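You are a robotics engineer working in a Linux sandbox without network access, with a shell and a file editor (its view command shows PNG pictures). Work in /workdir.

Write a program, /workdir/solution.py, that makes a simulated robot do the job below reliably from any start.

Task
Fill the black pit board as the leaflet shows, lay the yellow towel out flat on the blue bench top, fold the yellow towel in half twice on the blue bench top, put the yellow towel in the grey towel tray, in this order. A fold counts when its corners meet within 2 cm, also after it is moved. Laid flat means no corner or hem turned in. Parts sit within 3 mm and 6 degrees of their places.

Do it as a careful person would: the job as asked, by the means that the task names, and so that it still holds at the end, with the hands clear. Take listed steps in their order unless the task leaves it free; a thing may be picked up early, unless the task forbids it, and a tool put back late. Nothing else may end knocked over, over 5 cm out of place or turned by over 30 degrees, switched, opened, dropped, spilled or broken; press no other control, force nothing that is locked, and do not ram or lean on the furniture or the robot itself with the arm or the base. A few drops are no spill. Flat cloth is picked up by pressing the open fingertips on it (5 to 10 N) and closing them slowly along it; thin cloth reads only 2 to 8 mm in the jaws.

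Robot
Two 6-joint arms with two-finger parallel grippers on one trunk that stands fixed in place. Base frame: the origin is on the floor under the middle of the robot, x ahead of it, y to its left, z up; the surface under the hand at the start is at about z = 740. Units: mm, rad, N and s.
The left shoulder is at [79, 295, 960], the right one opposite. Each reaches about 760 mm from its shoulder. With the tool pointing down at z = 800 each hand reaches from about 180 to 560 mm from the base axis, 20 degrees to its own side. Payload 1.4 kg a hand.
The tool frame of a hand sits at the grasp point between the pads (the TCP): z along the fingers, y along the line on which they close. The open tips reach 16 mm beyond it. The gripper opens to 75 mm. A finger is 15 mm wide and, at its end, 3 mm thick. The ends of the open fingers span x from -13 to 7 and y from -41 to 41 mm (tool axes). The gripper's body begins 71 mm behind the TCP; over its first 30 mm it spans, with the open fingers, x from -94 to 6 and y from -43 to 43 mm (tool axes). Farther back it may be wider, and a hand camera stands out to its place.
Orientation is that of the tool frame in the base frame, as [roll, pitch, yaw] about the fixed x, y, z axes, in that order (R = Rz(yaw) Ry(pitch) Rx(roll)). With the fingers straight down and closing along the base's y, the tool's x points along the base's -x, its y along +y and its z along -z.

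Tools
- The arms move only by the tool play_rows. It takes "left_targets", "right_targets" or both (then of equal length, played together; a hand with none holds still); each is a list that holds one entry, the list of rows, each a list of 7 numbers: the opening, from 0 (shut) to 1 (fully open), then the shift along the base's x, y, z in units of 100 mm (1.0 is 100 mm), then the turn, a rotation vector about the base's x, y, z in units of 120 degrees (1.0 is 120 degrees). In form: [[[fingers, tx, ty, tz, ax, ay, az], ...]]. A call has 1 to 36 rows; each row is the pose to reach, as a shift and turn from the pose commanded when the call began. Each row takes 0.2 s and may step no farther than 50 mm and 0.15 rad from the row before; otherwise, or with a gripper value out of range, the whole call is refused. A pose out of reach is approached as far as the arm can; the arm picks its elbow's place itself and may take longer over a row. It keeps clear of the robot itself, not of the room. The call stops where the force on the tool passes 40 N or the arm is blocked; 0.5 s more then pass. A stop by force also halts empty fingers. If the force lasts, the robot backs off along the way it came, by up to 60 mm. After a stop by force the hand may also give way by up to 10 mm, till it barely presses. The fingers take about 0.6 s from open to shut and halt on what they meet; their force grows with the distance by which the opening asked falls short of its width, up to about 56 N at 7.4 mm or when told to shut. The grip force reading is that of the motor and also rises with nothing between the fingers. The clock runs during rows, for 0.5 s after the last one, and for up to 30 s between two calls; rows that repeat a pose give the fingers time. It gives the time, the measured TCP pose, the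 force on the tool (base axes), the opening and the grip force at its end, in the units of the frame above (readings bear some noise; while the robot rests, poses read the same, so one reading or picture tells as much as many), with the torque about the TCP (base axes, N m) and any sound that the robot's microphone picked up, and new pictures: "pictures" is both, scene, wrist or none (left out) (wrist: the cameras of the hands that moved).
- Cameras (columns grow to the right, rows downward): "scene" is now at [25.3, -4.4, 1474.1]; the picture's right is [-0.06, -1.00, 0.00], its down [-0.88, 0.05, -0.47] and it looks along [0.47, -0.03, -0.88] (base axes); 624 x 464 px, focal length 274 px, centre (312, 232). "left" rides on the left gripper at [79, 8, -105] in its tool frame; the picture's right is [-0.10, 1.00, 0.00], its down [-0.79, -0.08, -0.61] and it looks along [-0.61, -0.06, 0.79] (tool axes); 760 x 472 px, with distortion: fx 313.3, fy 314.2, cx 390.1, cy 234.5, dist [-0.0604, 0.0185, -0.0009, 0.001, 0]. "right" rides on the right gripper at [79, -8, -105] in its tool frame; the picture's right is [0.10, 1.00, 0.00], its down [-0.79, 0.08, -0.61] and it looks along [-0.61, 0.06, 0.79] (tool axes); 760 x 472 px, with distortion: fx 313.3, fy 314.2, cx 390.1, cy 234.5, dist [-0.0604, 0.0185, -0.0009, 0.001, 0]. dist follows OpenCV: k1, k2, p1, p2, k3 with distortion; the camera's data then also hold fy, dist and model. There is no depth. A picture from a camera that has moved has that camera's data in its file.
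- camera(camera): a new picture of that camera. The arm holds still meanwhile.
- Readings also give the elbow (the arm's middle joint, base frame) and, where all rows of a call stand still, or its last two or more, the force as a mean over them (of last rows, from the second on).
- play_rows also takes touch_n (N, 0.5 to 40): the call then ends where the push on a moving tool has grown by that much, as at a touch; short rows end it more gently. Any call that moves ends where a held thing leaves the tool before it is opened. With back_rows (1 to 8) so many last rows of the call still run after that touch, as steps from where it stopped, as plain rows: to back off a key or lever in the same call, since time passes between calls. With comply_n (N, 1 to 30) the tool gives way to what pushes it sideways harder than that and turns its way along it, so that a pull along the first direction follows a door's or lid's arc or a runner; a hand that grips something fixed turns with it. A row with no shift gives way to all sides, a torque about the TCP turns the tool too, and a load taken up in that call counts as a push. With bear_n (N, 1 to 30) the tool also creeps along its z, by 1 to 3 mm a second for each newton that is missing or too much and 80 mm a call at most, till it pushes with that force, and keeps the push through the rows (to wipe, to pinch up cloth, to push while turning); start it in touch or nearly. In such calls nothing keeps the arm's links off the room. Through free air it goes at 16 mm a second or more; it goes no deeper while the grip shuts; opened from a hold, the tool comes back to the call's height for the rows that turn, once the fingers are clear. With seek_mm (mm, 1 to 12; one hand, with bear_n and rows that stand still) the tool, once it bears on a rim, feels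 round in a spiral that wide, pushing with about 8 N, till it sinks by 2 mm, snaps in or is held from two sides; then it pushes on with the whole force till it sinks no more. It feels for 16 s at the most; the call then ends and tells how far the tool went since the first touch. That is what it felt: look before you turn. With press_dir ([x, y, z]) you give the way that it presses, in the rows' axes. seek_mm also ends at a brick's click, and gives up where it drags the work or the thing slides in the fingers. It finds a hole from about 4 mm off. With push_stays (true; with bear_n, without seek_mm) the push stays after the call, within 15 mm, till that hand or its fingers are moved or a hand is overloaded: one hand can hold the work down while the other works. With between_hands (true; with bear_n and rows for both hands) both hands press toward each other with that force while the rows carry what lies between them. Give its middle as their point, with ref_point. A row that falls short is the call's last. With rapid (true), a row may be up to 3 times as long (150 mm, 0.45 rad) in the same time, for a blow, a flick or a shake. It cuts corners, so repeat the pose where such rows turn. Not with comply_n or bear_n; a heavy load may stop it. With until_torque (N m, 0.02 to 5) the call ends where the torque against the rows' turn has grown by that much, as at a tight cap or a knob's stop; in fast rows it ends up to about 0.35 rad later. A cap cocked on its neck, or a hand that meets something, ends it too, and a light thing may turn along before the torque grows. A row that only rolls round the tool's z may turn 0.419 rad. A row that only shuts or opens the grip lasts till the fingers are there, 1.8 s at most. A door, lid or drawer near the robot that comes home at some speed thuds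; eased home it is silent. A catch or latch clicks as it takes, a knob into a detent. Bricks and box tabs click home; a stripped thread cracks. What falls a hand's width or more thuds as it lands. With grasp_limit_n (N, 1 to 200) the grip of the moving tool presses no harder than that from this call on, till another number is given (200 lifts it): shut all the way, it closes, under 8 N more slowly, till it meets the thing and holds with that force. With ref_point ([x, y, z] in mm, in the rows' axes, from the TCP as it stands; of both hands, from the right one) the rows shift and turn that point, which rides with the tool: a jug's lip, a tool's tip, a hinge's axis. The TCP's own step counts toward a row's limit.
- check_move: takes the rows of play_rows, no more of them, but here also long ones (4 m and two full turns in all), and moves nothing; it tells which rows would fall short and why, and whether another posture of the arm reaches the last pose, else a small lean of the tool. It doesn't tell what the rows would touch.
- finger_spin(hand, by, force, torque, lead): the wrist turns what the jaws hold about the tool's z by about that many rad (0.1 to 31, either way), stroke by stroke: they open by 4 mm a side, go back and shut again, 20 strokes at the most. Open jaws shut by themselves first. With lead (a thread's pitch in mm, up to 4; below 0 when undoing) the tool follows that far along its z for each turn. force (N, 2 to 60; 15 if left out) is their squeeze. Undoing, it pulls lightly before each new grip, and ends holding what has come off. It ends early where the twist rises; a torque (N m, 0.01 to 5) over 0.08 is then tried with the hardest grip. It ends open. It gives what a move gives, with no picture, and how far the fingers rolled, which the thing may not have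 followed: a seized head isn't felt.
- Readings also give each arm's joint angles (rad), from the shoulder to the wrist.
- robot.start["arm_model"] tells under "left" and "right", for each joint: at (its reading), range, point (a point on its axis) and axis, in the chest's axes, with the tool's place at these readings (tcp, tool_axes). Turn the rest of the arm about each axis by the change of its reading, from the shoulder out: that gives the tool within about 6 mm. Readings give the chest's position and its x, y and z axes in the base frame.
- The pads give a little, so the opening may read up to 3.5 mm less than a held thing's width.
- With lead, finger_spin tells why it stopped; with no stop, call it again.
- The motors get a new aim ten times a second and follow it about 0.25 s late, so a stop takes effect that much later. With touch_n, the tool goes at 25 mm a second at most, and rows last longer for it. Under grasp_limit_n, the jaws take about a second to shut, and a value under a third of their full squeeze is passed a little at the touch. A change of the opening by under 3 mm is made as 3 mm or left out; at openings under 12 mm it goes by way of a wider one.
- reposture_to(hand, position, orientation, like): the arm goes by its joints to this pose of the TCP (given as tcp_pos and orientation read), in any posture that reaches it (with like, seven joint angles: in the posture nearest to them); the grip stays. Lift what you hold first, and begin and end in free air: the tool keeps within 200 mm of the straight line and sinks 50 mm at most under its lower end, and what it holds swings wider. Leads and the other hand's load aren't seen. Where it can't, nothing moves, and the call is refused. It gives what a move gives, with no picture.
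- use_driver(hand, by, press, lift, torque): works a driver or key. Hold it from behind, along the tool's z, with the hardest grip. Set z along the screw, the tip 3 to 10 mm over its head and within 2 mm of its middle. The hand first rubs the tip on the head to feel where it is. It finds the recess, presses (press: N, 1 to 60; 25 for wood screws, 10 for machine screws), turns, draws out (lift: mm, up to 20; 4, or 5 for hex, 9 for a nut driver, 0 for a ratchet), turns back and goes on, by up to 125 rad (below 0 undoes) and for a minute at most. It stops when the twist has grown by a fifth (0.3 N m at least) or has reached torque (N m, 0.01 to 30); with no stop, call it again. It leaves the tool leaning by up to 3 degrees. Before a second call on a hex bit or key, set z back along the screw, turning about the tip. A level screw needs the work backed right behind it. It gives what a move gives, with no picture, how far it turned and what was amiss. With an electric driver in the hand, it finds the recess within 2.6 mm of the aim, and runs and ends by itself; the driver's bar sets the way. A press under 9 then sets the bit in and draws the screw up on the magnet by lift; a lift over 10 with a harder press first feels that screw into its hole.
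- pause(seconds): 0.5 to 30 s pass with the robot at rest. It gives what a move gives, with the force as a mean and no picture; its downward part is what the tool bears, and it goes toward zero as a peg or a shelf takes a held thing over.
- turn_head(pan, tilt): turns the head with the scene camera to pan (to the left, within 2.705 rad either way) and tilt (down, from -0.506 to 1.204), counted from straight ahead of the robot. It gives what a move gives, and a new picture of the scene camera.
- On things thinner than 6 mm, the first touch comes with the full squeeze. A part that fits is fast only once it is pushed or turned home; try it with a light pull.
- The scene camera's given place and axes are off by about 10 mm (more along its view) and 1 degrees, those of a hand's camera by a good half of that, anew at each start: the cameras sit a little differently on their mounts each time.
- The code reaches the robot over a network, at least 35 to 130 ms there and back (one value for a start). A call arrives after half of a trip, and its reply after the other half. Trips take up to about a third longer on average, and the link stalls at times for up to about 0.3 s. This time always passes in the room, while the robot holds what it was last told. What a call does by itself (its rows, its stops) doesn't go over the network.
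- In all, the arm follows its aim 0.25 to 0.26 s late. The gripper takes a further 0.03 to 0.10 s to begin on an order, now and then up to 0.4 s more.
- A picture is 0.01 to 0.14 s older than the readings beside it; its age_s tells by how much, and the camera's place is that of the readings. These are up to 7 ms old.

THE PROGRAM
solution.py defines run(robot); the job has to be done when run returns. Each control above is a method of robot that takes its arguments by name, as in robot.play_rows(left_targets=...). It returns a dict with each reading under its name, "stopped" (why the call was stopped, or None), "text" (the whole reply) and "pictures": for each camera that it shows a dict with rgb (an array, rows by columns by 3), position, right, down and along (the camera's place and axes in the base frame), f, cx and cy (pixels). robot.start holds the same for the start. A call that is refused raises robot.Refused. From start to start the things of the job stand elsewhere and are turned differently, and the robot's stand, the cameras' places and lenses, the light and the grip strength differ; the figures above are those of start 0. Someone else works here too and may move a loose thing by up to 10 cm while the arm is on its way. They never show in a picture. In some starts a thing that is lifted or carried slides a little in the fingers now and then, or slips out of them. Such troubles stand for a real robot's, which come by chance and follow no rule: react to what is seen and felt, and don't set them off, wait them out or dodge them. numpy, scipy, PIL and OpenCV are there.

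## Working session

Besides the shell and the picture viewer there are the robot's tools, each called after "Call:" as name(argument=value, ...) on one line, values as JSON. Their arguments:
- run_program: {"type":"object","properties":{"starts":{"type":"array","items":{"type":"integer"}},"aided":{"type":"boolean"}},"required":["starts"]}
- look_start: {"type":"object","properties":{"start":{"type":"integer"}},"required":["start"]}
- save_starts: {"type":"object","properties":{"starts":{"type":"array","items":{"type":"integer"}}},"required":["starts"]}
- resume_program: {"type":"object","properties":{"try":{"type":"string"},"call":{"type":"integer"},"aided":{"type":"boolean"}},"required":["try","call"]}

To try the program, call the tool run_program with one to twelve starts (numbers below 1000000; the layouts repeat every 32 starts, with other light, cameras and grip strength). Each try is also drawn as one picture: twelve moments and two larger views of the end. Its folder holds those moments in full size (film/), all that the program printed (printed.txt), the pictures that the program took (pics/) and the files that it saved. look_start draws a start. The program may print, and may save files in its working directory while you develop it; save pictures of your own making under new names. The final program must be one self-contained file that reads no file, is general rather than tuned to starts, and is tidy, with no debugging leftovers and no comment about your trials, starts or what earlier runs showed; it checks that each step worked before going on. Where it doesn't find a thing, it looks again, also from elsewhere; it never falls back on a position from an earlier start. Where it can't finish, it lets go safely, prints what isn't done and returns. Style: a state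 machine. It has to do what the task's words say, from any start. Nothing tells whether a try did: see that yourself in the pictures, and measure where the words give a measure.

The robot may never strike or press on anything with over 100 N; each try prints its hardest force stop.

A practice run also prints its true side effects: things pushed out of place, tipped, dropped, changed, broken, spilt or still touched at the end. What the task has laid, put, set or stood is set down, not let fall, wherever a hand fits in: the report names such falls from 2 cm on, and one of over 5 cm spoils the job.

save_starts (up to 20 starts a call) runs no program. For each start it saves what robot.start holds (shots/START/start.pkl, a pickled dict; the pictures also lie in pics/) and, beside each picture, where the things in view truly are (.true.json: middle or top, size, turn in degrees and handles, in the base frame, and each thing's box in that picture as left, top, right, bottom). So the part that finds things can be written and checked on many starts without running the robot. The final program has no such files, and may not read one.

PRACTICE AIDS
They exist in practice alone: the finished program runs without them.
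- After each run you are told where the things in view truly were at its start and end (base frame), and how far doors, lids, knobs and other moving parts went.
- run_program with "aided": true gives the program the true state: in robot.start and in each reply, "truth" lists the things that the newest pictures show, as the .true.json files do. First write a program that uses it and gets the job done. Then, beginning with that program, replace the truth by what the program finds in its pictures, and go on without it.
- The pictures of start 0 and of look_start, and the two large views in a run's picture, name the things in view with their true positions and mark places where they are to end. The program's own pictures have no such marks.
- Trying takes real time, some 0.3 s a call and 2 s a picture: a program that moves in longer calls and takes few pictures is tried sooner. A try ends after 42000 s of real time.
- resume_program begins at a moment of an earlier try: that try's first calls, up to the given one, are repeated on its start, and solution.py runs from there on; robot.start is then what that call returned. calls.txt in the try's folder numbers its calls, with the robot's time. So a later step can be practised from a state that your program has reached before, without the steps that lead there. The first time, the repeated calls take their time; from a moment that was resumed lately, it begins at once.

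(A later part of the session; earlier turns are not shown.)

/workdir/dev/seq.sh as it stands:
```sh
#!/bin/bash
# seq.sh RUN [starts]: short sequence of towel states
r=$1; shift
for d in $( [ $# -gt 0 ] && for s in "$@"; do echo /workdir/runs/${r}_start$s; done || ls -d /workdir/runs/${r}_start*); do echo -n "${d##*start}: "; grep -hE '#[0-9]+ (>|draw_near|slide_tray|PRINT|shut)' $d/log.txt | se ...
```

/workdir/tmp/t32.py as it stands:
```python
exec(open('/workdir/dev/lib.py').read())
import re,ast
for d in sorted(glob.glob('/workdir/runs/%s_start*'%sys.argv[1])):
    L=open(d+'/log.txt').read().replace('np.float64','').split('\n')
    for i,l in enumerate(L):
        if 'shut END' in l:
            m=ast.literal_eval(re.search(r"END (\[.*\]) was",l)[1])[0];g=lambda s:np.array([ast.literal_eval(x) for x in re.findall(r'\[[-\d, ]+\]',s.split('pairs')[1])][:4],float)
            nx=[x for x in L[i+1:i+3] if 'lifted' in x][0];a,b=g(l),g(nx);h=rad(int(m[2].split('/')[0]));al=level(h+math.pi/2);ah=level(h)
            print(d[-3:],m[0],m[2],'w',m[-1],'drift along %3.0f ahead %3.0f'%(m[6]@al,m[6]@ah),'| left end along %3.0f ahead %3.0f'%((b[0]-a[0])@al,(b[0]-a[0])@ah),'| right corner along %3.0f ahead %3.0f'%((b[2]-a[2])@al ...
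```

Call:
run_program(starts=[419,420,421,424,425,427,430,435,436,438,442,445], aided=true)

```text
start 419: the program ran to its end; ended at 727 s after 475 calls; force stops 0; side effects: none; picture: runs/040_start419/film.png
truly, at the start (base frame, mm): black pit board middle [537.0, 357.0, 763.0], turned -106.0 degrees; red wheel nut middle [245.0, 510.0, 750.0], turned 98.0 degrees; red wheel nut middle [339.0, 53.0, 750.0], turned 170.0 degrees; blue wheel nut middle [271.0, 302.0, 750.0], turned 84.0 degrees; blue wheel nut middle [386.0, 390.0, 750.0], turned 13.0 degrees; wheel nut socket middle [358.0, 225.0, 761.0], turned 152.0 degrees; orange paint marker middle [288.0, -264.0, 747.0], turned 16.0 degrees; green valve tool middle [244.0, 48.0, 746.0], turned -174.0 degrees; tyre pressure tester middle [352.0, -159.0, 747.0], turned -9.0 degrees; yellow towel middle [501.0, 45.0, 757.0], its own corners [[478.0, 90.0, 743.0], [395.0, 43.0, 743.0], [625.0, -65.0, 743.0], [523.0, 159.0, 745.0]], 46% lying open; blue bench top top [548.0, 80.0, 740.0], turned -90.0 degrees; tray top [554.0, -218.0, 744.0], turned -59.0 degrees; grey towel tray middle [554.0, -218.0, 752.0], turned -59.0 degrees
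truly, at the end (base frame, mm): black pit board middle [537.0, 357.0, 763.0], turned -106.0 degrees; red wheel nut middle [522.0, 449.0, 764.0], turned 134.0 degrees; red wheel nut middle [599.0, 426.0, 764.0], turned -46.0 degrees; blue wheel nut middle [475.0, 288.0, 764.0], turned -47.0 degrees; blue wheel nut middle [551.0, 266.0, 764.0], turned -166.0 degrees; wheel nut socket middle [501.0, 367.0, 775.0], turned -106.0 degrees; orange paint marker middle [589.0, 382.0, 817.0], turned 92.0 degrees; green valve tool middle [578.0, 345.0, 800.0], turned 102.0 degrees; tyre pressure tester middle [569.0, 308.0, 818.0], turned 69.0 degrees; yellow towel middle [541.0, -220.0, 756.0], its own corners [[446.0, -185.0, 751.0], [448.0, -193.0, 766.0], [447.0, -200.0, 769.0], [443.0, -196.0, 747.0]], 27% lying open; blue bench top top [548.0, 80.0, 740.0], turned -90.0 degrees; tray top [552.0, -223.0, 744.0], turned -60.0 degrees
Setback: the arm was stopped on its way.
Setback: a pinch has not taken the layers it should.
The board is filled, and the folded towel lies in the tray.

start 420: the program ran to its end; ended at 659 s after 497 calls; force stops 0; side effects: none; picture: runs/040_start420/film.png
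truly, at the start (base frame, mm): black pit board middle [594.0, 250.0, 763.0], turned -104.0 degrees; red wheel nut middle [509.0, 493.0, 750.0], turned -66.0 degrees; red wheel nut middle [367.0, 432.0, 750.0], turned -178.0 degrees; blue wheel nut middle [468.0, 60.0, 750.0], turned 163.0 degrees; blue wheel nut middle [331.0, -16.0, 750.0], turned 155.0 degrees; wheel nut socket middle [407.0, 325.0, 761.0], turned -37.0 degrees; orange paint marker middle [319.0, -450.0, 747.0], turned -2.0 degrees; green valve tool middle [281.0, -227.0, 746.0], turned 165.0 degrees; tyre pressure tester middle [364.0, -334.0, 747.0], turned -7.0 degrees; yellow towel middle [507.0, -131.0, 760.0], its own corners [[411.0, -111.0, 743.0], [419.0, -198.0, 743.0], [670.0, -127.0, 743.0], [453.0, -37.0, 769.0]], 33% lying open; blue bench top top [598.0, -70.0, 740.0], turned -90.0 degrees; tray top [545.0, -379.0, 744.0], turned -108.0 degrees; grey towel tray middle [545.0, -379.0, 752.0], turned -108.0 degrees
truly, at the end (base frame, mm): black pit board middle [594.0, 250.0, 763.0], turned -104.0 degrees; red wheel nut middle [575.0, 341.0, 764.0], turned -104.0 degrees; red wheel nut middle [653.0, 322.0, 764.0], turned 76.0 degrees; blue wheel nut middle [535.0, 178.0, 764.0], turned -103.0 degrees; blue wheel nut middle [613.0, 159.0, 764.0], turned -104.0 degrees; wheel nut socket middle [557.0, 259.0, 775.0], turned -13.0 degrees; orange paint marker middle [645.0, 278.0, 817.0], turned 110.0 degrees; green valve tool middle [635.0, 240.0, 800.0], turned 76.0 degrees; tyre pressure tester middle [623.0, 204.0, 818.0], turned -102.0 degrees; yellow towel middle [546.0, -374.0, 756.0], its own corners [[500.0, -286.0, 747.0], [508.0, -282.0, 751.0], [506.0, -280.0, 764.0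], [502.0, -293.0, 769.0]], 26% lying open; blue bench top top [598.0, -70.0, 740.0], turned -90.0 degrees; tray top [545.0, -379.0, 744.0], turned -108.0 degrees
Setback: the pressure tester is not in the jaws.
Setback: a pinch has not taken the layers it should.
The board is filled, and the folded towel lies in the tray.

start 421: the program ran to its end; ended at 814 s after 601 calls; force stops 0; side effects: none; picture: runs/040_start421/film.png
truly, at the start (base frame, mm): black pit board middle [623.0, 263.0, 763.0], turned 102.0 degrees; red wheel nut middle [435.0, -18.0, 750.0], turned 4.0 degrees; red wheel nut middle [444.0, 410.0, 750.0], turned -121.0 degrees; blue wheel nut middle [680.0, 80.0, 750.0], turned 133.0 degrees; blue wheel nut middle [423.0, 280.0, 750.0], turned 69.0 degrees; wheel nut socket middle [492.0, 51.0, 761.0], turned 179.0 degrees; orange paint marker middle [357.0, -329.0, 747.0], turned 4.0 degrees; green valve tool middle [381.0, -169.0, 746.0], turned -170.0 degrees; tyre pressure tester middle [412.0, -403.0, 747.0], turned -10.0 degrees; yellow towel middle [541.0, -138.0, 760.0], its own corners [[515.0, -80.0, 743.0], [428.0, -172.0, 743.0], [689.0, -210.0, 759.0], [545.0, -37.0, 746.0]], 36% lying open; blue bench top top [648.0, -70.0, 740.0], turned -90.0 degrees; tray top [558.0, -325.0, 744.0], turned -87.0 degrees; grey towel tray middle [558.0, -325.0, 752.0], turned -87.0 degrees
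truly, at the end (base frame, mm): black pit board middle [617.0, 264.0, 763.0], turned 103.0 degrees; red wheel nut middle [675.0, 191.0, 764.0], turned -17.0 degrees; red wheel nut middle [597.0, 173.0, 764.0], turned 103.0 degrees; blue wheel nut middle [560.0, 336.0, 764.0], turned 108.0 degrees; blue wheel nut middle [638.0, 354.0, 764.0], turned 103.0 degrees; wheel nut socket middle [655.0, 272.0, 775.0], turned -81.0 degrees; orange paint marker middle [585.0, 219.0, 817.0], turned 138.0 degrees; green valve tool middle [576.0, 254.0, 800.0], turned 111.0 degrees; tyre pressure tester middle [570.0, 292.0, 818.0], turned 114.0 degrees; yellow towel middle [354.0, 91.0, 744.0], its own corners [[276.0, 240.0, 726.0], [305.0, 241.0, 750.0], [293.0, -52.0, 749.0], [277.0, -54.0, 720.0]], 54% lying open; blue bench top top [648.0, -70.0, 740.0], turned -90.0 degrees; tray top [558.0, -325.0, 744.0], turned -87.0 degrees
Setback: the red wheel nut is not in the jaws.
Setback: the arm was stopped on its way.
Setback: the towel is not where it was seen.
Setback: the towel is not where it was seen.
Setback: the towel is not where it was seen.
Setback: the towel is not where it was seen.
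Setback: the towel is not where it was seen.
Setback: the towel is not where it was seen.
Setback: the towel is not where it was seen.
Not done: the towel is not folded twice; the towel is not in the tray, or the tray is not back in its place.

start 424: the program ran to its end; ended at 592 s after 439 calls; force stops 0; side effects: none; picture: runs/040_start424/film.png
truly, at the start (base frame, mm): black pit board middle [454.0, 257.0, 763.0], turned -113.0 degrees; red wheel nut middle [276.0, 284.0, 750.0], turned -40.0 degrees; red wheel nut middle [290.0, 40.0, 750.0], turned 23.0 degrees; blue wheel nut middle [318.0, 451.0, 750.0], turned 175.0 degrees; blue wheel nut middle [256.0, 128.0, 750.0], turned -159.0 degrees; wheel nut socket middle [354.0, 524.0, 761.0], turned -158.0 degrees; orange paint marker middle [242.0, -317.0, 747.0], turned 0.0 degrees; green valve tool middle [314.0, -148.0, 746.0], turned -179.0 degrees; tyre pressure tester middle [328.0, -318.0, 747.0], turned -24.0 degrees; yellow towel middle [475.0, -71.0, 760.0], its own corners [[452.0, -8.0, 743.0], [362.0, -72.0, 743.0], [611.0, -159.0, 743.0], [481.0, 30.0, 761.0]], 35% lying open; blue bench top top [548.0, -20.0, 740.0], turned -90.0 degrees; grey towel tray middle [555.0, -339.0, 752.0], turned -71.0 degrees
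truly, at the end (base frame, mm): black pit board middle [454.0, 257.0, 763.0], turned -113.0 degrees; red wheel nut middle [524.0, 318.0, 764.0], turned 7.0 degrees; red wheel nut middle [450.0, 349.0, 764.0], turned 67.0 degrees; blue wheel nut middle [457.0, 164.0, 764.0], turned -173.0 degrees; blue wheel nut middle [384.0, 195.0, 764.0], turned 6.0 degrees; wheel nut socket middle [419.0, 271.0, 775.0], turned 67.0 degrees; orange paint marker middle [508.0, 275.0, 817.0], turned 71.0 degrees; green valve tool middle [492.0, 240.0, 800.0], turned 23.0 degrees; tyre pressure tester middle [477.0, 202.0, 818.0], turned 3.0 degrees; yellow towel middle [551.0, -338.0, 757.0], its own corners [[459.0, -293.0, 748.0], [468.0, -281.0, 755.0], [465.0, -292.0, 763.0], [470.0, -297.0, 768.0]], 27% lying open; blue bench top top [548.0, -20.0, 740.0], turned -90.0 degrees; tray top [555.0, -339.0, 744.0], turned -71.0 degrees
The board is filled, and the folded towel lies in the tray.

start 425: the program ran to its end; ended at 660 s after 473 calls; force stops 0; side effects: none; picture: runs/040_start425/film.png
truly, at the start (base frame, mm): black pit board middle [546.0, 396.0, 763.0], turned -122.0 degrees; red wheel nut middle [451.0, 152.0, 750.0], turned 135.0 degrees; red wheel nut middle [315.0, 343.0, 750.0], turned 8.0 degrees; blue wheel nut middle [376.0, -73.0, 750.0], turned -61.0 degrees; blue wheel nut middle [350.0, 486.0, 750.0], turned 132.0 degrees; wheel nut socket middle [612.0, 179.0, 761.0], turned -90.0 degrees; orange paint marker middle [337.0, -239.0, 747.0], turned -20.0 degrees; green valve tool middle [288.0, -29.0, 746.0], turned 162.0 degrees; tyre pressure tester middle [424.0, -261.0, 747.0], turned 19.0 degrees; yellow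 towel middle [585.0, -21.0, 756.0], its own corners [[538.0, 47.0, 743.0], [464.0, -46.0, 743.0], [722.0, -125.0, 743.0], [634.0, 119.0, 745.0]], 50% lying open; blue bench top top [598.0, 30.0, 740.0], turned -90.0 degrees; tray top [618.0, -282.0, 744.0], turned -92.0 degrees; grey towel tray middle [618.0, -282.0, 752.0], turned -92.0 degrees
truly, at the end (base frame, mm): black pit board middle [546.0, 396.0, 763.0], turned -122.0 degrees; red wheel nut middle [624.0, 447.0, 764.0], turned 118.0 degrees; red wheel nut middle [556.0, 489.0, 764.0], turned -2.0 degrees; blue wheel nut middle [468.0, 345.0, 764.0], turned -3.0 degrees; blue wheel nut middle [536.0, 304.0, 764.0], turned 118.0 degrees; wheel nut socket middle [514.0, 416.0, 775.0], turned -122.0 degrees; orange paint marker middle [603.0, 408.0, 817.0], turned 116.0 degrees; green valve tool middle [581.0, 374.0, 800.0], turned 104.0 degrees; tyre pressure tester middle [564.0, 341.0, 818.0], turned 70.0 degrees; yellow towel middle [617.0, -277.0, 756.0], its own corners [[547.0, -205.0, 747.0], [556.0, -200.0, 752.0], [552.0, -200.0, 762.0], [547.0, -212.0, 770.0]], 27% lying open; blue bench top top [598.0, 30.0, 740.0], turned -90.0 degrees; tray top [618.0, -282.0, 744.0], turned -92.0 degrees
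Setback: a pinch has not taken the layers it should.
The board is filled, and the folded towel lies in the tray.

start 427: the program ran to its end; ended at 744 s after 481 calls; force stops 0; side effects: none; picture: runs/040_start427/film.png
truly, at the start (base frame, mm): black pit board middle [463.0, 277.0, 763.0], turned -78.0 degrees; red wheel nut middle [233.0, 343.0, 750.0], turned -162.0 degrees; red wheel nut middle [196.0, 78.0, 750.0], turned 74.0 degrees; blue wheel nut middle [275.0, 89.0, 750.0], turned 71.0 degrees; blue wheel nut middle [313.0, 475.0, 750.0], turned 7.0 degrees; wheel nut socket middle [309.0, 214.0, 761.0], turned 151.0 degrees; orange paint marker middle [198.0, -388.0, 747.0], turned -10.0 degrees; green valve tool middle [257.0, -230.0, 746.0], turned 153.0 degrees; tyre pressure tester middle [306.0, -385.0, 747.0], turned 22.0 degrees; yellow towel middle [394.0, 20.0, 758.0], its own corners [[351.0, 64.0, 743.0], [290.0, -35.0, 743.0], [552.0, -22.0, 743.0], [379.0, 130.0, 744.0]], 37% lying open; blue bench top top [498.0, -20.0, 740.0], turned -90.0 degrees; tray top [545.0, -379.0, 744.0], turned -73.0 degrees; grey towel tray middle [545.0, -379.0, 752.0], turned -73.0 degrees; leaflet middle [680.0, 292.0, 873.0], turned -88.0 degrees
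truly, at the end (base frame, mm): black pit board middle [463.0, 277.0, 763.0], turned -78.0 degrees; red wheel nut middle [485.0, 368.0, 764.0], turned -18.0 degrees; red wheel nut middle [406.0, 350.0, 764.0], turned -139.0 degrees; blue wheel nut middle [442.0, 187.0, 764.0], turned 163.0 degrees; blue wheel nut middle [520.0, 203.0, 764.0], turned 42.0 degrees; wheel nut socket middle [426.0, 270.0, 775.0], turned -77.0 degrees; orange paint marker middle [497.0, 322.0, 817.0], turned 31.0 degrees; green valve tool middle [505.0, 286.0, 800.0], turned 42.0 degrees; tyre pressure tester middle [512.0, 246.0, 818.0], turned 1.0 degrees; yellow towel middle [540.0, -372.0, 756.0], its own corners [[452.0, -322.0, 760.0], [453.0, -337.0, 773.0], [448.0, -330.0, 748.0], [457.0, -322.0, 753.0]], 26% lying open; blue bench top top [498.0, -20.0, 740.0], turned -90.0 degrees; tray top [545.0, -379.0, 744.0], turned -73.0 degrees
The board is filled, and the folded towel lies in the tray.

start 430: the program ran to its end; ended at 738 s after 502 calls; force stops 0; side effects: none; picture: runs/040_start430/film.png
truly, at the start (base frame, mm): black pit board middle [573.0, 216.0, 763.0], turned 72.0 degrees; red wheel nut middle [417.0, 411.0, 750.0], turned 166.0 degrees; red wheel nut middle [389.0, 128.0, 750.0], turned -37.0 degrees; blue wheel nut middle [317.0, 323.0, 750.0], turned 175.0 degrees; blue wheel nut middle [423.0, 569.0, 750.0], turned -150.0 degrees; wheel nut socket middle [406.0, 228.0, 761.0], turned -124.0 degrees; orange paint marker middle [309.0, -282.0, 747.0], turned -17.0 degrees; green valve tool middle [285.0, -5.0, 746.0], turned 157.0 degrees; tyre pressure tester middle [447.0, -295.0, 747.0], turned -7.0 degrees; yellow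 towel middle [570.0, -80.0, 758.0], its own corners [[564.0, -17.0, 743.0], [459.0, -62.0, 743.0], [679.0, -175.0, 745.0], [642.0, 28.0, 744.0]], 35% lying open; blue bench top top [598.0, -20.0, 740.0], turned -90.0 degrees; tray top [602.0, -336.0, 744.0], turned -92.0 degrees; grey towel tray middle [602.0, -336.0, 752.0], turned -92.0 degrees
truly, at the end (base frame, mm): black pit board middle [573.0, 216.0, 763.0], turned 72.0 degrees; red wheel nut middle [585.0, 123.0, 764.0], turned 70.0 degrees; red wheel nut middle [509.0, 149.0, 764.0], turned -48.0 degrees; blue wheel nut middle [562.0, 308.0, 764.0], turned -49.0 degrees; blue wheel nut middle [638.0, 283.0, 764.0], turned 72.0 degrees; wheel nut socket middle [610.0, 204.0, 775.0], turned 161.0 degrees; orange paint marker middle [523.0, 194.0, 817.0], turned 106.0 degrees; green valve tool middle [533.0, 229.0, 800.0], turned 72.0 degrees; tyre pressure tester middle [548.0, 265.0, 818.0], turned 83.0 degrees; yellow towel middle [595.0, -342.0, 756.0], its own corners [[519.0, -285.0, 753.0], [512.0, -289.0, 749.0], [510.0, -293.0, 770.0], [514.0, -278.0, 761.0]], 27% lying open; blue bench top top [598.0, -20.0, 740.0], turned -90.0 degrees; tray top [603.0, -341.0, 744.0], turned -93.0 degrees
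Setback: a pinch has not taken the layers it should.
Not done: the towel is not in the tray, or the tray is not back in its place.

start 435: the program ran to its end; ended at 679 s after 447 calls; force stops 0; side effects: none; picture: runs/040_start435/film.png
truly, at the start (base frame, mm): black pit board middle [438.0, 321.0, 763.0], turned 74.0 degrees; red wheel nut middle [275.0, 511.0, 750.0], turned 178.0 degrees; red wheel nut middle [255.0, 40.0, 750.0], turned -14.0 degrees; blue wheel nut middle [274.0, 225.0, 750.0], turned 59.0 degrees; blue wheel nut middle [206.0, 399.0, 750.0], turned -157.0 degrees; wheel nut socket middle [278.0, 322.0, 761.0], turned 3.0 degrees; orange paint marker middle [230.0, -220.0, 747.0], turned 11.0 degrees; green valve tool middle [276.0, -53.0, 746.0], turned 160.0 degrees; tyre pressure tester middle [318.0, -297.0, 747.0], turned 3.0 degrees; yellow towel middle [465.0, -16.0, 758.0], its own corners [[419.0, 27.0, 743.0], [350.0, -62.0, 743.0], [602.0, -51.0, 743.0], [537.0, 116.0, 745.0]], 40% lying open; blue bench top top [498.0, 30.0, 740.0], turned -90.0 degrees; tray top [526.0, -254.0, 744.0], turned -85.0 degrees; grey towel tray middle [526.0, -254.0, 752.0], turned -85.0 degrees
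truly, at the end (base frame, mm): black pit board middle [438.0, 321.0, 763.0], turned 74.0 degrees; red wheel nut middle [453.0, 229.0, 764.0], turned 133.0 degrees; red wheel nut middle [376.0, 252.0, 764.0], turned 13.0 degrees; blue wheel nut middle [501.0, 390.0, 764.0], turned -108.0 degrees; blue wheel nut middle [424.0, 413.0, 764.0], turned -46.0 degrees; wheel nut socket middle [474.0, 310.0, 775.0], turned -106.0 degrees; orange paint marker middle [388.0, 297.0, 817.0], turned 108.0 degrees; green valve tool middle [397.0, 334.0, 800.0], turned 163.0 degrees; tyre pressure tester middle [411.0, 370.0, 818.0], turned 85.0 degrees; yellow towel middle [520.0, -251.0, 756.0], its own corners [[445.0, -186.0, 754.0], [440.0, -192.0, 748.0], [438.0, -203.0, 770.0], [434.0, -199.0, 763.0]], 26% lying open; blue bench top top [498.0, 30.0, 740.0], turned -90.0 degrees; tray top [526.0, -255.0, 744.0], turned -86.0 degrees
The board is filled, and the folded towel lies in the tray.

start 436: the program ran to its end; ended at 448 s after 289 calls; force stops 0; side effects: none; picture: runs/040_start436/film.png
truly, at the start (base frame, mm): black pit board middle [556.0, 356.0, 763.0], turned -162.0 degrees; red wheel nut middle [481.0, 520.0, 750.0], turned -69.0 degrees; red wheel nut middle [456.0, 119.0, 750.0], turned 137.0 degrees; blue wheel nut middle [353.0, 430.0, 750.0], turned -7.0 degrees; blue wheel nut middle [356.0, 167.0, 750.0], turned -101.0 degrees; wheel nut socket middle [569.0, 195.0, 761.0], turned -68.0 degrees; orange paint marker middle [417.0, -319.0, 747.0], turned 5.0 degrees; green valve tool middle [354.0, -60.0, 746.0], turned 177.0 degrees; tyre pressure tester middle [494.0, -332.0, 747.0], turned 18.0 degrees;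 yellow towel middle [550.0, -31.0, 760.0], its own corners [[537.0, 31.0, 743.0], [430.0, -29.0, 743.0], [667.0, -123.0, 743.0], [616.0, 64.0, 745.0]], 34% lying open; blue bench top top [648.0, 30.0, 740.0], turned -90.0 degrees; tray top [705.0, -289.0, 744.0], turned -73.0 degrees
truly, at the end (base frame, mm): black pit board middle [556.0, 356.0, 763.0], turned -162.0 degrees; red wheel nut middle [624.0, 420.0, 764.0], turned -102.0 degrees; red wheel nut middle [648.0, 344.0, 764.0], turned 77.0 degrees; blue wheel nut middle [488.0, 292.0, 764.0], turned 78.0 degrees; blue wheel nut middle [464.0, 369.0, 764.0], turned -103.0 degrees; wheel nut socket middle [569.0, 195.0, 761.0], turned -68.0 degrees; orange paint marker middle [417.0, -319.0, 747.0], turned 5.0 degrees; green valve tool middle [354.0, -60.0, 746.0], turned 177.0 degrees; tyre pressure tester middle [494.0, -332.0, 747.0], turned 18.0 degrees; yellow towel middle [561.0, -54.0, 756.0], its own corners [[558.0, 9.0, 777.0], [413.0, -63.0, 743.0], [683.0, -129.0, 743.0], [622.0, 73.0, 745.0]], 45% lying open; blue bench top top [648.0, 30.0, 740.0], turned -90.0 degrees; tray top [705.0, -289.0, 744.0], turned -73.0 degrees
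Setback: the arm met something.
Setback: the towel is not where it was seen.
Setback: the towel is not where it was seen.
Not done: the blue wheel nut is not on the board; the socket is not on the board; the valve tool is not on the board; the paint marker is not on the board; the pressure tester is not on the board; the towel is not folded twice; the towel is not in the tray, or the tray is not back in its place.

start 438: the program ran to its end; ended at 718 s after 481 calls; force stops 0; side effects: none; picture: runs/040_start438/film.png
truly, at the start (base frame, mm): black pit board middle [486.0, 289.0, 763.0], turned -72.0 degrees; red wheel nut middle [248.0, 324.0, 750.0], turned -5.0 degrees; red wheel nut middle [263.0, 144.0, 750.0], turned 29.0 degrees; blue wheel nut middle [330.0, 517.0, 750.0], turned 136.0 degrees; blue wheel nut middle [292.0, 441.0, 750.0], turned 108.0 degrees; wheel nut socket middle [329.0, 277.0, 761.0], turned -147.0 degrees; orange paint marker middle [246.0, -290.0, 747.0], turned -3.0 degrees; green valve tool middle [261.0, -1.0, 746.0], turned 149.0 degrees; tyre pressure tester middle [312.0, -246.0, 747.0], turned 2.0 degrees; yellow towel middle [514.0, 31.0, 757.0], its own corners [[468.0, 102.0, 743.0], [399.0, 10.0, 743.0], [643.0, -78.0, 743.0], [512.0, 151.0, 747.0]], 42% lying open; blue bench top top [548.0, 30.0, 740.0], turned -90.0 degrees; tray top [471.0, -247.0, 744.0], turned -97.0 degrees; grey towel tray middle [471.0, -247.0, 752.0], turned -97.0 degrees
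truly, at the end (base frame, mm): black pit board middle [486.0, 289.0, 763.0], turned -72.0 degrees; red wheel nut middle [500.0, 382.0, 764.0], turned -13.0 degrees; red wheel nut middle [423.0, 357.0, 764.0], turned 48.0 degrees; blue wheel nut middle [550.0, 221.0, 764.0], turned 47.0 degrees; blue wheel nut middle [474.0, 197.0, 764.0], turned 47.0 degrees; wheel nut socket middle [451.0, 278.0, 775.0], turned -163.0 degrees; orange paint marker middle [516.0, 338.0, 817.0], turned 66.0 degrees; green valve tool middle [526.0, 303.0, 800.0], turned 33.0 degrees; tyre pressure tester middle [540.0, 264.0, 818.0], turned 43.0 degrees; yellow towel middle [469.0, -248.0, 756.0], its own corners [[402.0, -175.0, 747.0], [414.0, -170.0, 753.0], [404.0, -170.0, 765.0], [406.0, -179.0, 769.0]], 26% lying open; blue bench top top [548.0, 30.0, 740.0], turned -90.0 degrees; tray top [472.0, -249.0, 744.0], turned -98.0 degrees
Setback: there is no clear way for the arm.
The board is filled, and the folded towel lies in the tray.

start 442: the program ran to its end; ended at 787 s after 520 calls; force stops 0; side effects: none; picture: runs/040_start442/film.png
truly, at the start (base frame, mm): black pit board middle [475.0, 30.0, 763.0], turned -107.0 degrees; red wheel nut middle [191.0, 209.0, 750.0], turned -120.0 degrees; red wheel nut middle [285.0, 278.0, 750.0], turned -141.0 degrees; blue wheel nut middle [320.0, 9.0, 750.0], turned 147.0 degrees; blue wheel nut middle [304.0, 134.0, 750.0], turned -111.0 degrees; wheel nut socket middle [220.0, -116.0, 761.0], turned 124.0 degrees; orange paint marker middle [204.0, -518.0, 747.0], turned -15.0 degrees; green valve tool middle [253.0, -291.0, 746.0], turned 173.0 degrees; tyre pressure tester middle [264.0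, -534.0, 747.0], turned -8.0 degrees; yellow towel middle [460.0, -240.0, 759.0], its own corners [[381.0, -168.0, 743.0], [345.0, -263.0, 743.0], [600.0, -326.0, 743.0], [471.0, -137.0, 745.0]], 38% lying open; blue bench top top [498.0, -220.0, 740.0], turned -90.0 degrees; tray top [439.0, -480.0, 744.0], turned -83.0 degrees; grey towel tray middle [439.0, -480.0, 752.0], turned -83.0 degrees
truly, at the end (base frame, mm): black pit board middle [475.0, 31.0, 763.0], turned -107.0 degrees; red wheel nut middle [461.0, 123.0, 764.0], turned -107.0 degrees; red wheel nut middle [537.0, 100.0, 764.0], turned 133.0 degrees; blue wheel nut middle [413.0, -38.0, 764.0], turned -107.0 degrees; blue wheel nut middle [489.0, -61.0, 764.0], turned -46.0 degrees; wheel nut socket middle [438.0, 41.0, 775.0], turned 164.0 degrees; orange paint marker middle [528.0, 55.0, 817.0], turned 62.0 degrees; green valve tool middle [515.0, 18.0, 800.0], turned 43.0 degrees; tyre pressure tester middle [507.0, -18.0, 818.0], turned 69.0 degrees; yellow towel middle [439.0, -492.0, 757.0], its own corners [[357.0, -427.0, 748.0], [372.0, -414.0, 755.0], [364.0, -431.0, 763.0], [369.0, -436.0, 768.0]], 27% lying open; blue bench top top [498.0, -220.0, 740.0], turned -90.0 degrees; tray top [441.0, -485.0, 744.0], turned -83.0 degrees
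Setback: the socket did not go home.
The board is filled, and the folded towel lies in the tray.

start 445: the program ran to its end; ended at 600 s after 401 calls; force stops 0; side effects: none; picture: runs/040_start445/film.png
truly, at the start (base frame, mm): black pit board middle [489.0, 125.0, 763.0], turned -24.0 degrees; red wheel nut middle [284.0, 212.0, 750.0], turned 159.0 degrees; red wheel nut middle [250.0, 49.0, 750.0], turned -49.0 degrees; blue wheel nut middle [339.0, -157.0, 750.0], turned -7.0 degrees; blue wheel nut middle [464.0, 387.0, 750.0], turned 146.0 degrees; wheel nut socket middle [255.0, -131.0, 761.0], turned 165.0 degrees; orange paint marker middle [358.0, -541.0, 747.0], turned -9.0 degrees; green valve tool middle [228.0, -242.0, 746.0], turned 164.0 degrees; tyre pressure tester middle [325.0, -342.0, 747.0], turned -24.0 degrees; yellow towel middle [508.0, -160.0, 760.0], its own corners [[477.0, -99.0, 743.0], [397.0, -195.0, 743.0], [644.0, -238.0, 743.0], [523.0, -51.0, 744.0]], 38% lying open; blue bench top top [548.0, -120.0, 740.0], turned -90.0 degrees; tray top [544.0, -426.0, 744.0], turned -94.0 degrees; grey towel tray middle [544.0, -426.0, 752.0], turned -94.0 degrees
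truly, at the end (base frame, mm): black pit board middle [489.0, 125.0, 763.0], turned -24.0 degrees; red wheel nut middle [429.0, 196.0, 764.0], turned 36.0 degrees; red wheel nut middle [396.0, 123.0, 764.0], turned 35.0 degrees; blue wheel nut middle [582.0, 127.0, 764.0], turned 35.0 degrees; blue wheel nut middle [549.0, 54.0, 764.0], turned 36.0 degrees; wheel nut socket middle [474.0, 91.0, 775.0], turned 154.0 degrees; orange paint marker middle [472.0, 178.0, 817.0], turned 9.0 degrees; green valve tool middle [506.0, 164.0, 800.0], turned 50.0 degrees; tyre pressure tester middle [543.0, 147.0, 818.0], turned 63.0 degrees; yellow towel middle [546.0, -418.0, 757.0], its own corners [[477.0, -341.0, 748.0], [490.0, -335.0, 754.0], [489.0, -339.0, 763.0], [487.0, -348.0, 769.0]], 27% lying open; blue bench top top [548.0, -120.0, 740.0], turned -90.0 degrees; tray top [543.0, -428.0, 744.0], turned -94.0 degrees
The board is filled, and the folded towel lies in the tray.
```

```bash
cd /workdir; dev/seq.sh 040 2>/dev/null | cut -c1-330; python tmp/t32.py 040
```

```text
419: [the arm was stopped] #303>L 0.437 slide_tray #313>L 0.436 C [pinch] #330>L 0.445 C #350>L 0.716 C #370>L 0.980 C #390>fold 0.989 H #414>F2 0.510 E #430>stow 0.265 slide_tray #440>stow 0.265 S #464>IN 0.291 #468>IN 0.291 [board is filled,and the] 
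420: [the pressure tester is] #352>L 0.316 C draw_near #367>L 0.546 C #387>L 0.957 C [pinch] #404>L 0.966 C #424>fold 0.998 H #448>F2 0.517 E #464>stow 0.268 S #488>IN 0.294 #492>IN 0.294 [board is filled,and the] 
421: [the red wheel nut] [the arm was stopped] #486>L 0.366 C draw_near #501>L 0.641 C draw_near #516>L 0.666 C #536>fold 0.994 H #560>L 0.456 [the towel is not] #566>L 0.457 [the towel is not] #572>L 0.456 [the towel is not] #578>L 0.456 [the towel is not] #584>L 0.456 [the towel is not] #590>L 0.456 [the towel is not] #596>L 0
424: #324>L 0.344 C #344>L 0.975 C #364>fold 0.993 H #388>F2 0.513 E #404>stow 0.264 S #428>IN 0.294 #432>IN 0.294 [board is filled,and the] 
425: #344>L 0.491 C draw_near #359>L 0.677 C [pinch] #376>L 0.687 C #396>fold 0.987 H #420>F2 0.523 E #436>stow 0.284 S #460>IN 0.299 #464>IN 0.300 [board is filled,and the] 
427: #325>L 0.348 C #346>L 0.706 C #366>L 0.668 C #386>L 0.920 C #406>fold 0.989 H #430>F2 0.515 E #446>stow 0.270 S #470>IN 0.302 #474>IN 0.302 [board is filled,and the] 
430: #320>L 0.333 slide_tray #330>L 0.333 C #350>L 0.690 C #370>L 0.438 C [pinch] #387>L 0.440 C draw_near #402>L 0.441 C #422>fold 0.984 H #446>F2 0.511 E #462>stow 0.266 slide_tray #472>stow 0.266 S #496>IN 0.294 #500>give_up 0.294 [done: the towel is] 
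435: #290>L 0.385 slide_tray #300>L 0.386 C #320>L 0.865 C #340>L 0.776 C #360>fold 0.993 H #384>F2 0.515 E #400>stow 0.257 slide_tray #410>stow 0.257 S #434>IN 0.279 #438>IN 0.279 [board is filled,and the] 
436: [the arm met something.] C [the towel is not] C [the towel is not] C [done: the blue wheel] 
438: [there is no clear] #344>L 0.398 slide_tray #354>L 0.398 C #374>L 0.981 C #394>fold 1.000 H #418>F2 0.519 E #434>stow 0.272 slide_tray #444>stow 0.271 S #468>IN 0.287 #472>IN 0.287 [board is filled,and the] 
442: [the socket did not] #405>L 0.367 slide_tray #415>L 0.366 C #435>fold 0.987 H #459>F2 0.518 E #475>stow 0.269 slide_tray #485>stow 0.269 S #509>IN 0.304 #513>IN 0.303 [board is filled,and the] 
445: #282>L 0.358 slide_tray #292>L 0.358 C #312>fold 0.984 H #336>F2 0.524 E #352>stow 0.274 slide_tray #362>stow 0.274 S #386>IN 0.319 #390>IN 0.319 [board is filled,and the] 
419 l 2/25/9 w 6.5 drift along  -5 ahead   1 | left end along  -8 ahead   1 | right corner along  -6 ahead  16 off  12 ->   9 len 296
420 l 4/25/9 w 7.6 drift along  -7 ahead   3 | left end along  -9 ahead   1 | right corner along  -4 ahead  13 off  11 ->  10 len 297
424 r 14/35/9 w 8.5 drift along  -3 ahead   3 | left end along  -8 ahead   1 | right corner along  -4 ahead   7 off  10 ->   9 len 297
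425 l -3/25/9 w 8.5 drift along  -7 ahead   2 | left end along  -9 ahead   0 | right corner along  -4 ahead  14 off   9 ->  14 len 296
427 r 2/35/9 w 5.0 drift along  -2 ahead   3 | left end along  -8 ahead   1 | right corner along  -3 ahead  19 off   9 ->   5 len 298
430 r 2/15/9 w 8.7 drift along  -4 ahead   2 | left end along  -8 ahead  -0 | right corner along  -3 ahead  10 off  11 ->  22 len 298
435 l 2/35/9 w 8.2 drift along  -7 ahead   1 | left end along  -6 ahead  -0 | right corner along  -2 ahead  13 off  11 ->  14 len 296
438 r 0/42/9 w 6.7 drift along   2 ahead   4 | left end along  -5 ahead   3 | right corner along  -1 ahead  13 off  10 ->  18 len 296
442 r -1/25/9 w 8.5 drift along  -5 ahead   3 | left end along  -8 ahead   1 | right corner along   0 ahead   7 off  11 ->   9 len 296
445 r 6/35/9 w 5.1 drift along  -4 ahead   5 | left end along  -7 ahead  -1 | right corner along  -1 ahead  13 off  12 ->  11 len 297
```

```bash
cd /workdir; for d in runs/040_start*; do echo "== ${d##*start}"; sed 's/np.float64//g; s/, /,/g; s/array//g' $d/log.txt | grep -E '>fold_again|>stow|>put_tray|>give_up|letgo .*at \[' | sed -E 's/.*#[0-9]+ //; s/area ([0-9.]+) sides \[[0-9 ]+\] flaw ([0-9]+) q01 [^|]*\| open [0-9.]+/\1 fl\2/' | awk '!/^letgo/ || !n++' | uniq | cut -c1-130 | head -6; done
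```

```text
== 419
>fold_again 0.510 fl11 pairs [304,213,4]+[13,6,4] [314,-83,3]+[-2,12,6]
letgo [('l',[383,184,23],6.0)] at [302,205,3] rel [[10,7,4],[15,5,23],[17,-30,53]] GAP 63 flat 38
>stow 0.265 fl9 at [298,206,3] rel [[9,7,4],[13,6,21],[7,1,26]] GAP 27 flat 14
>put_tray_back 0.291 fl12 at [443,-196,7] rel [[3,11,4],[5,3,19],[4,-4,22]] GAP 23 flat 15
== 420
>fold_again 0.517 fl10 pairs [284,209,3]+[9,5,5] [311,-87,3]+[-10,10,2]
letgo [('l',[366,184,23],5.0)] at [285,200,3] rel [[7,5,4],[7,13,25],[10,-16,42]] GAP 46 flat 29
>stow 0.268 fl11 at [283,199,3] rel [[7,6,4],[4,16,18],[6,1,22]] GAP 24 flat 16
>put_tray_back 0.294 fl14 at [500,-286,7] rel [[8,4,4],[6,6,17],[2,-7,22]] GAP 23 flat 14
== 421
== 424
>fold_again 0.513 fl10 pairs [305,60,7]+[11,7,5] [384,-226,3]+[-11,8,4]
letgo [('r',[392,47,25],8.8)] at [305,52,4] rel [[10,8,7],[10,7,17],[23,-25,46]] GAP 57 flat 35
>stow 0.264 fl9 at [300,49,4] rel [[10,8,5],[7,6,15],[11,1,20]] GAP 23 flat 13
>put_tray_back 0.294 fl11 at [459,-293,8] rel [[9,12,7],[6,1,15],[11,-4,20]] GAP 23 flat 16
>put_tray_back 0.294 fl10 at [459,-293,8] rel [[9,12,7],[6,1,15],[11,-4,20]] GAP 23 flat 16
== 425
>fold_again 0.523 fl11 pairs [321,257,3]+[12,6,5] [310,-39,3]+[-2,9,6]
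letgo [('l',[400,222,23],8.3)] at [319,249,3] rel [[11,5,5],[15,11,19],[12,-43,46]] GAP 64 flat 54
>stow 0.284 fl15 at [315,249,3] rel [[10,7,5],[12,13,15],[7,1,21]] GAP 23 flat 18
>put_tray_back 0.299 fl11 at [547,-205,7] rel [[9,5,5],[5,5,15],[0,-7,23]] GAP 24 flat 15
>put_tray_back 0.300 fl11 at [547,-205,7] rel [[9,5,5],[5,5,15],[0,-7,23]] GAP 24 flat 15
== 427
>fold_again 0.515 fl9 pairs [322,60,6]+[13,4,5] [340,-237,3]+[-7,9,6]
letgo [('r',[405,28,26],4.6)] at [323,53,5] rel [[13,5,5],[14,9,16],[24,-37,53]] GAP 69 flat 47
>stow 0.270 fl11 at [320,51,5] rel [[12,5,4],[9,9,11],[6,-6,23]] GAP 25 flat 15
>put_tray_back 0.302 fl12 at [448,-330,8] rel [[9,8,5],[4,8,12],[5,-7,25]] GAP 26 flat 16
== 430
>fold_again 0.511 fl9 pairs [281,-84,5]+[9,5,5] [297,-382,3]+[-6,11,5]
letgo [('r',[363,-116,25],5.2)] at [281,-92,6] rel [[9,6,5],[16,12,18],[12,-45,40]] GAP 62 flat 57
>stow 0.266 fl12 at [280,-94,6] rel [[8,6,4],[8,11,11],[4,-2,21]] GAP 21 flat 14
>put_tray_back 0.294 fl12 at [512,-289,9] rel [[7,4,4],[2,11,12],[-2,-4,21]] GAP 21 flat 16
>give_up 0.294 fl12 at [512,-289,9] rel [[7,4,4],[2,11,12],[-2,-4,21]] GAP 21 flat 16
== 435
>fold_again 0.515 fl9 pairs [307,146,4]+[8,6,11] [318,-150,3]+[-3,11,5]
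letgo [('l',[384,116,22],7.6)] at [307,140,4] rel [[9,6,11],[-1,1,18],[8,-41,45]] GAP 61 flat 47
>stow 0.257 fl7 at [307,142,3] rel [[8,6,6],[-4,0,16],[-2,-1,22]] GAP 22 flat 13
>put_tray_back 0.279 fl9 at [440,-192,8] rel [[5,6,6],[-6,-7,15],[-2,-11,22]] GAP 25 flat 18
== 436
== 438
>fold_again 0.519 fl9 pairs [313,77,7]+[15,6,4] [322,-219,3]+[-8,10,3]
letgo [('r',[395,44,27],6.4)] at [315,72,6] rel [[15,5,6],[16,-54,31],[10,-1,34]] GAP 64 flat 59
>stow 0.272 fl11 at [314,70,4] rel [[15,6,5],[5,9,16],[8,-1,21]] GAP 22 flat 16
>stow 0.271 fl11 at [314,70,4] rel [[15,6,5],[5,9,16],[8,-1,21]] GAP 22 flat 16
>put_tray_back 0.287 fl10 at [402,-175,7] rel [[12,5,6],[2,5,18],[4,-4,22]] GAP 23 flat 13
== 442
>fold_again 0.518 fl7 pairs [313,-148,5]+[18,7,5] [318,-444,3]+[-6,11,4]
letgo [('r',[398,-186,24],7.1)] at [310,-157,5] rel [[17,8,6],[16,-2,14],[23,-7,22]] GAP 33 flat 24
>stow 0.269 fl9 at [308,-157,4] rel [[17,8,6],[12,-3,15],[17,-6,20]] GAP 27 flat 19
>put_tray_back 0.304 fl10 at [357,-427,8] rel [[15,13,7],[7,-4,15],[12,-9,20]] GAP 26 flat 22
>put_tray_back 0.303 fl11 at [357,-427,8] rel [[15,13,7],[7,-4,15],[12,-9,20]] GAP 26 flat 22
== 445
>fold_again 0.524 fl11 pairs [318,-31,7]+[12,8,4] [353,-326,3]+[-8,11,4]
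letgo [('r',[402,-54,25],5.0)] at [317,-38,4] rel [[13,9,6],[15,4,20],[20,-32,44]] GAP 58 flat 42
>stow 0.274 fl10 at [316,-38,4] rel [[11,9,6],[12,8,12],[10,0,20]] GAP 22 flat 14
>put_tray_back 0.319 fl17 at [477,-341,8] rel [[13,6,6],[12,2,15],[10,-7,21]] GAP 24 flat 14
```

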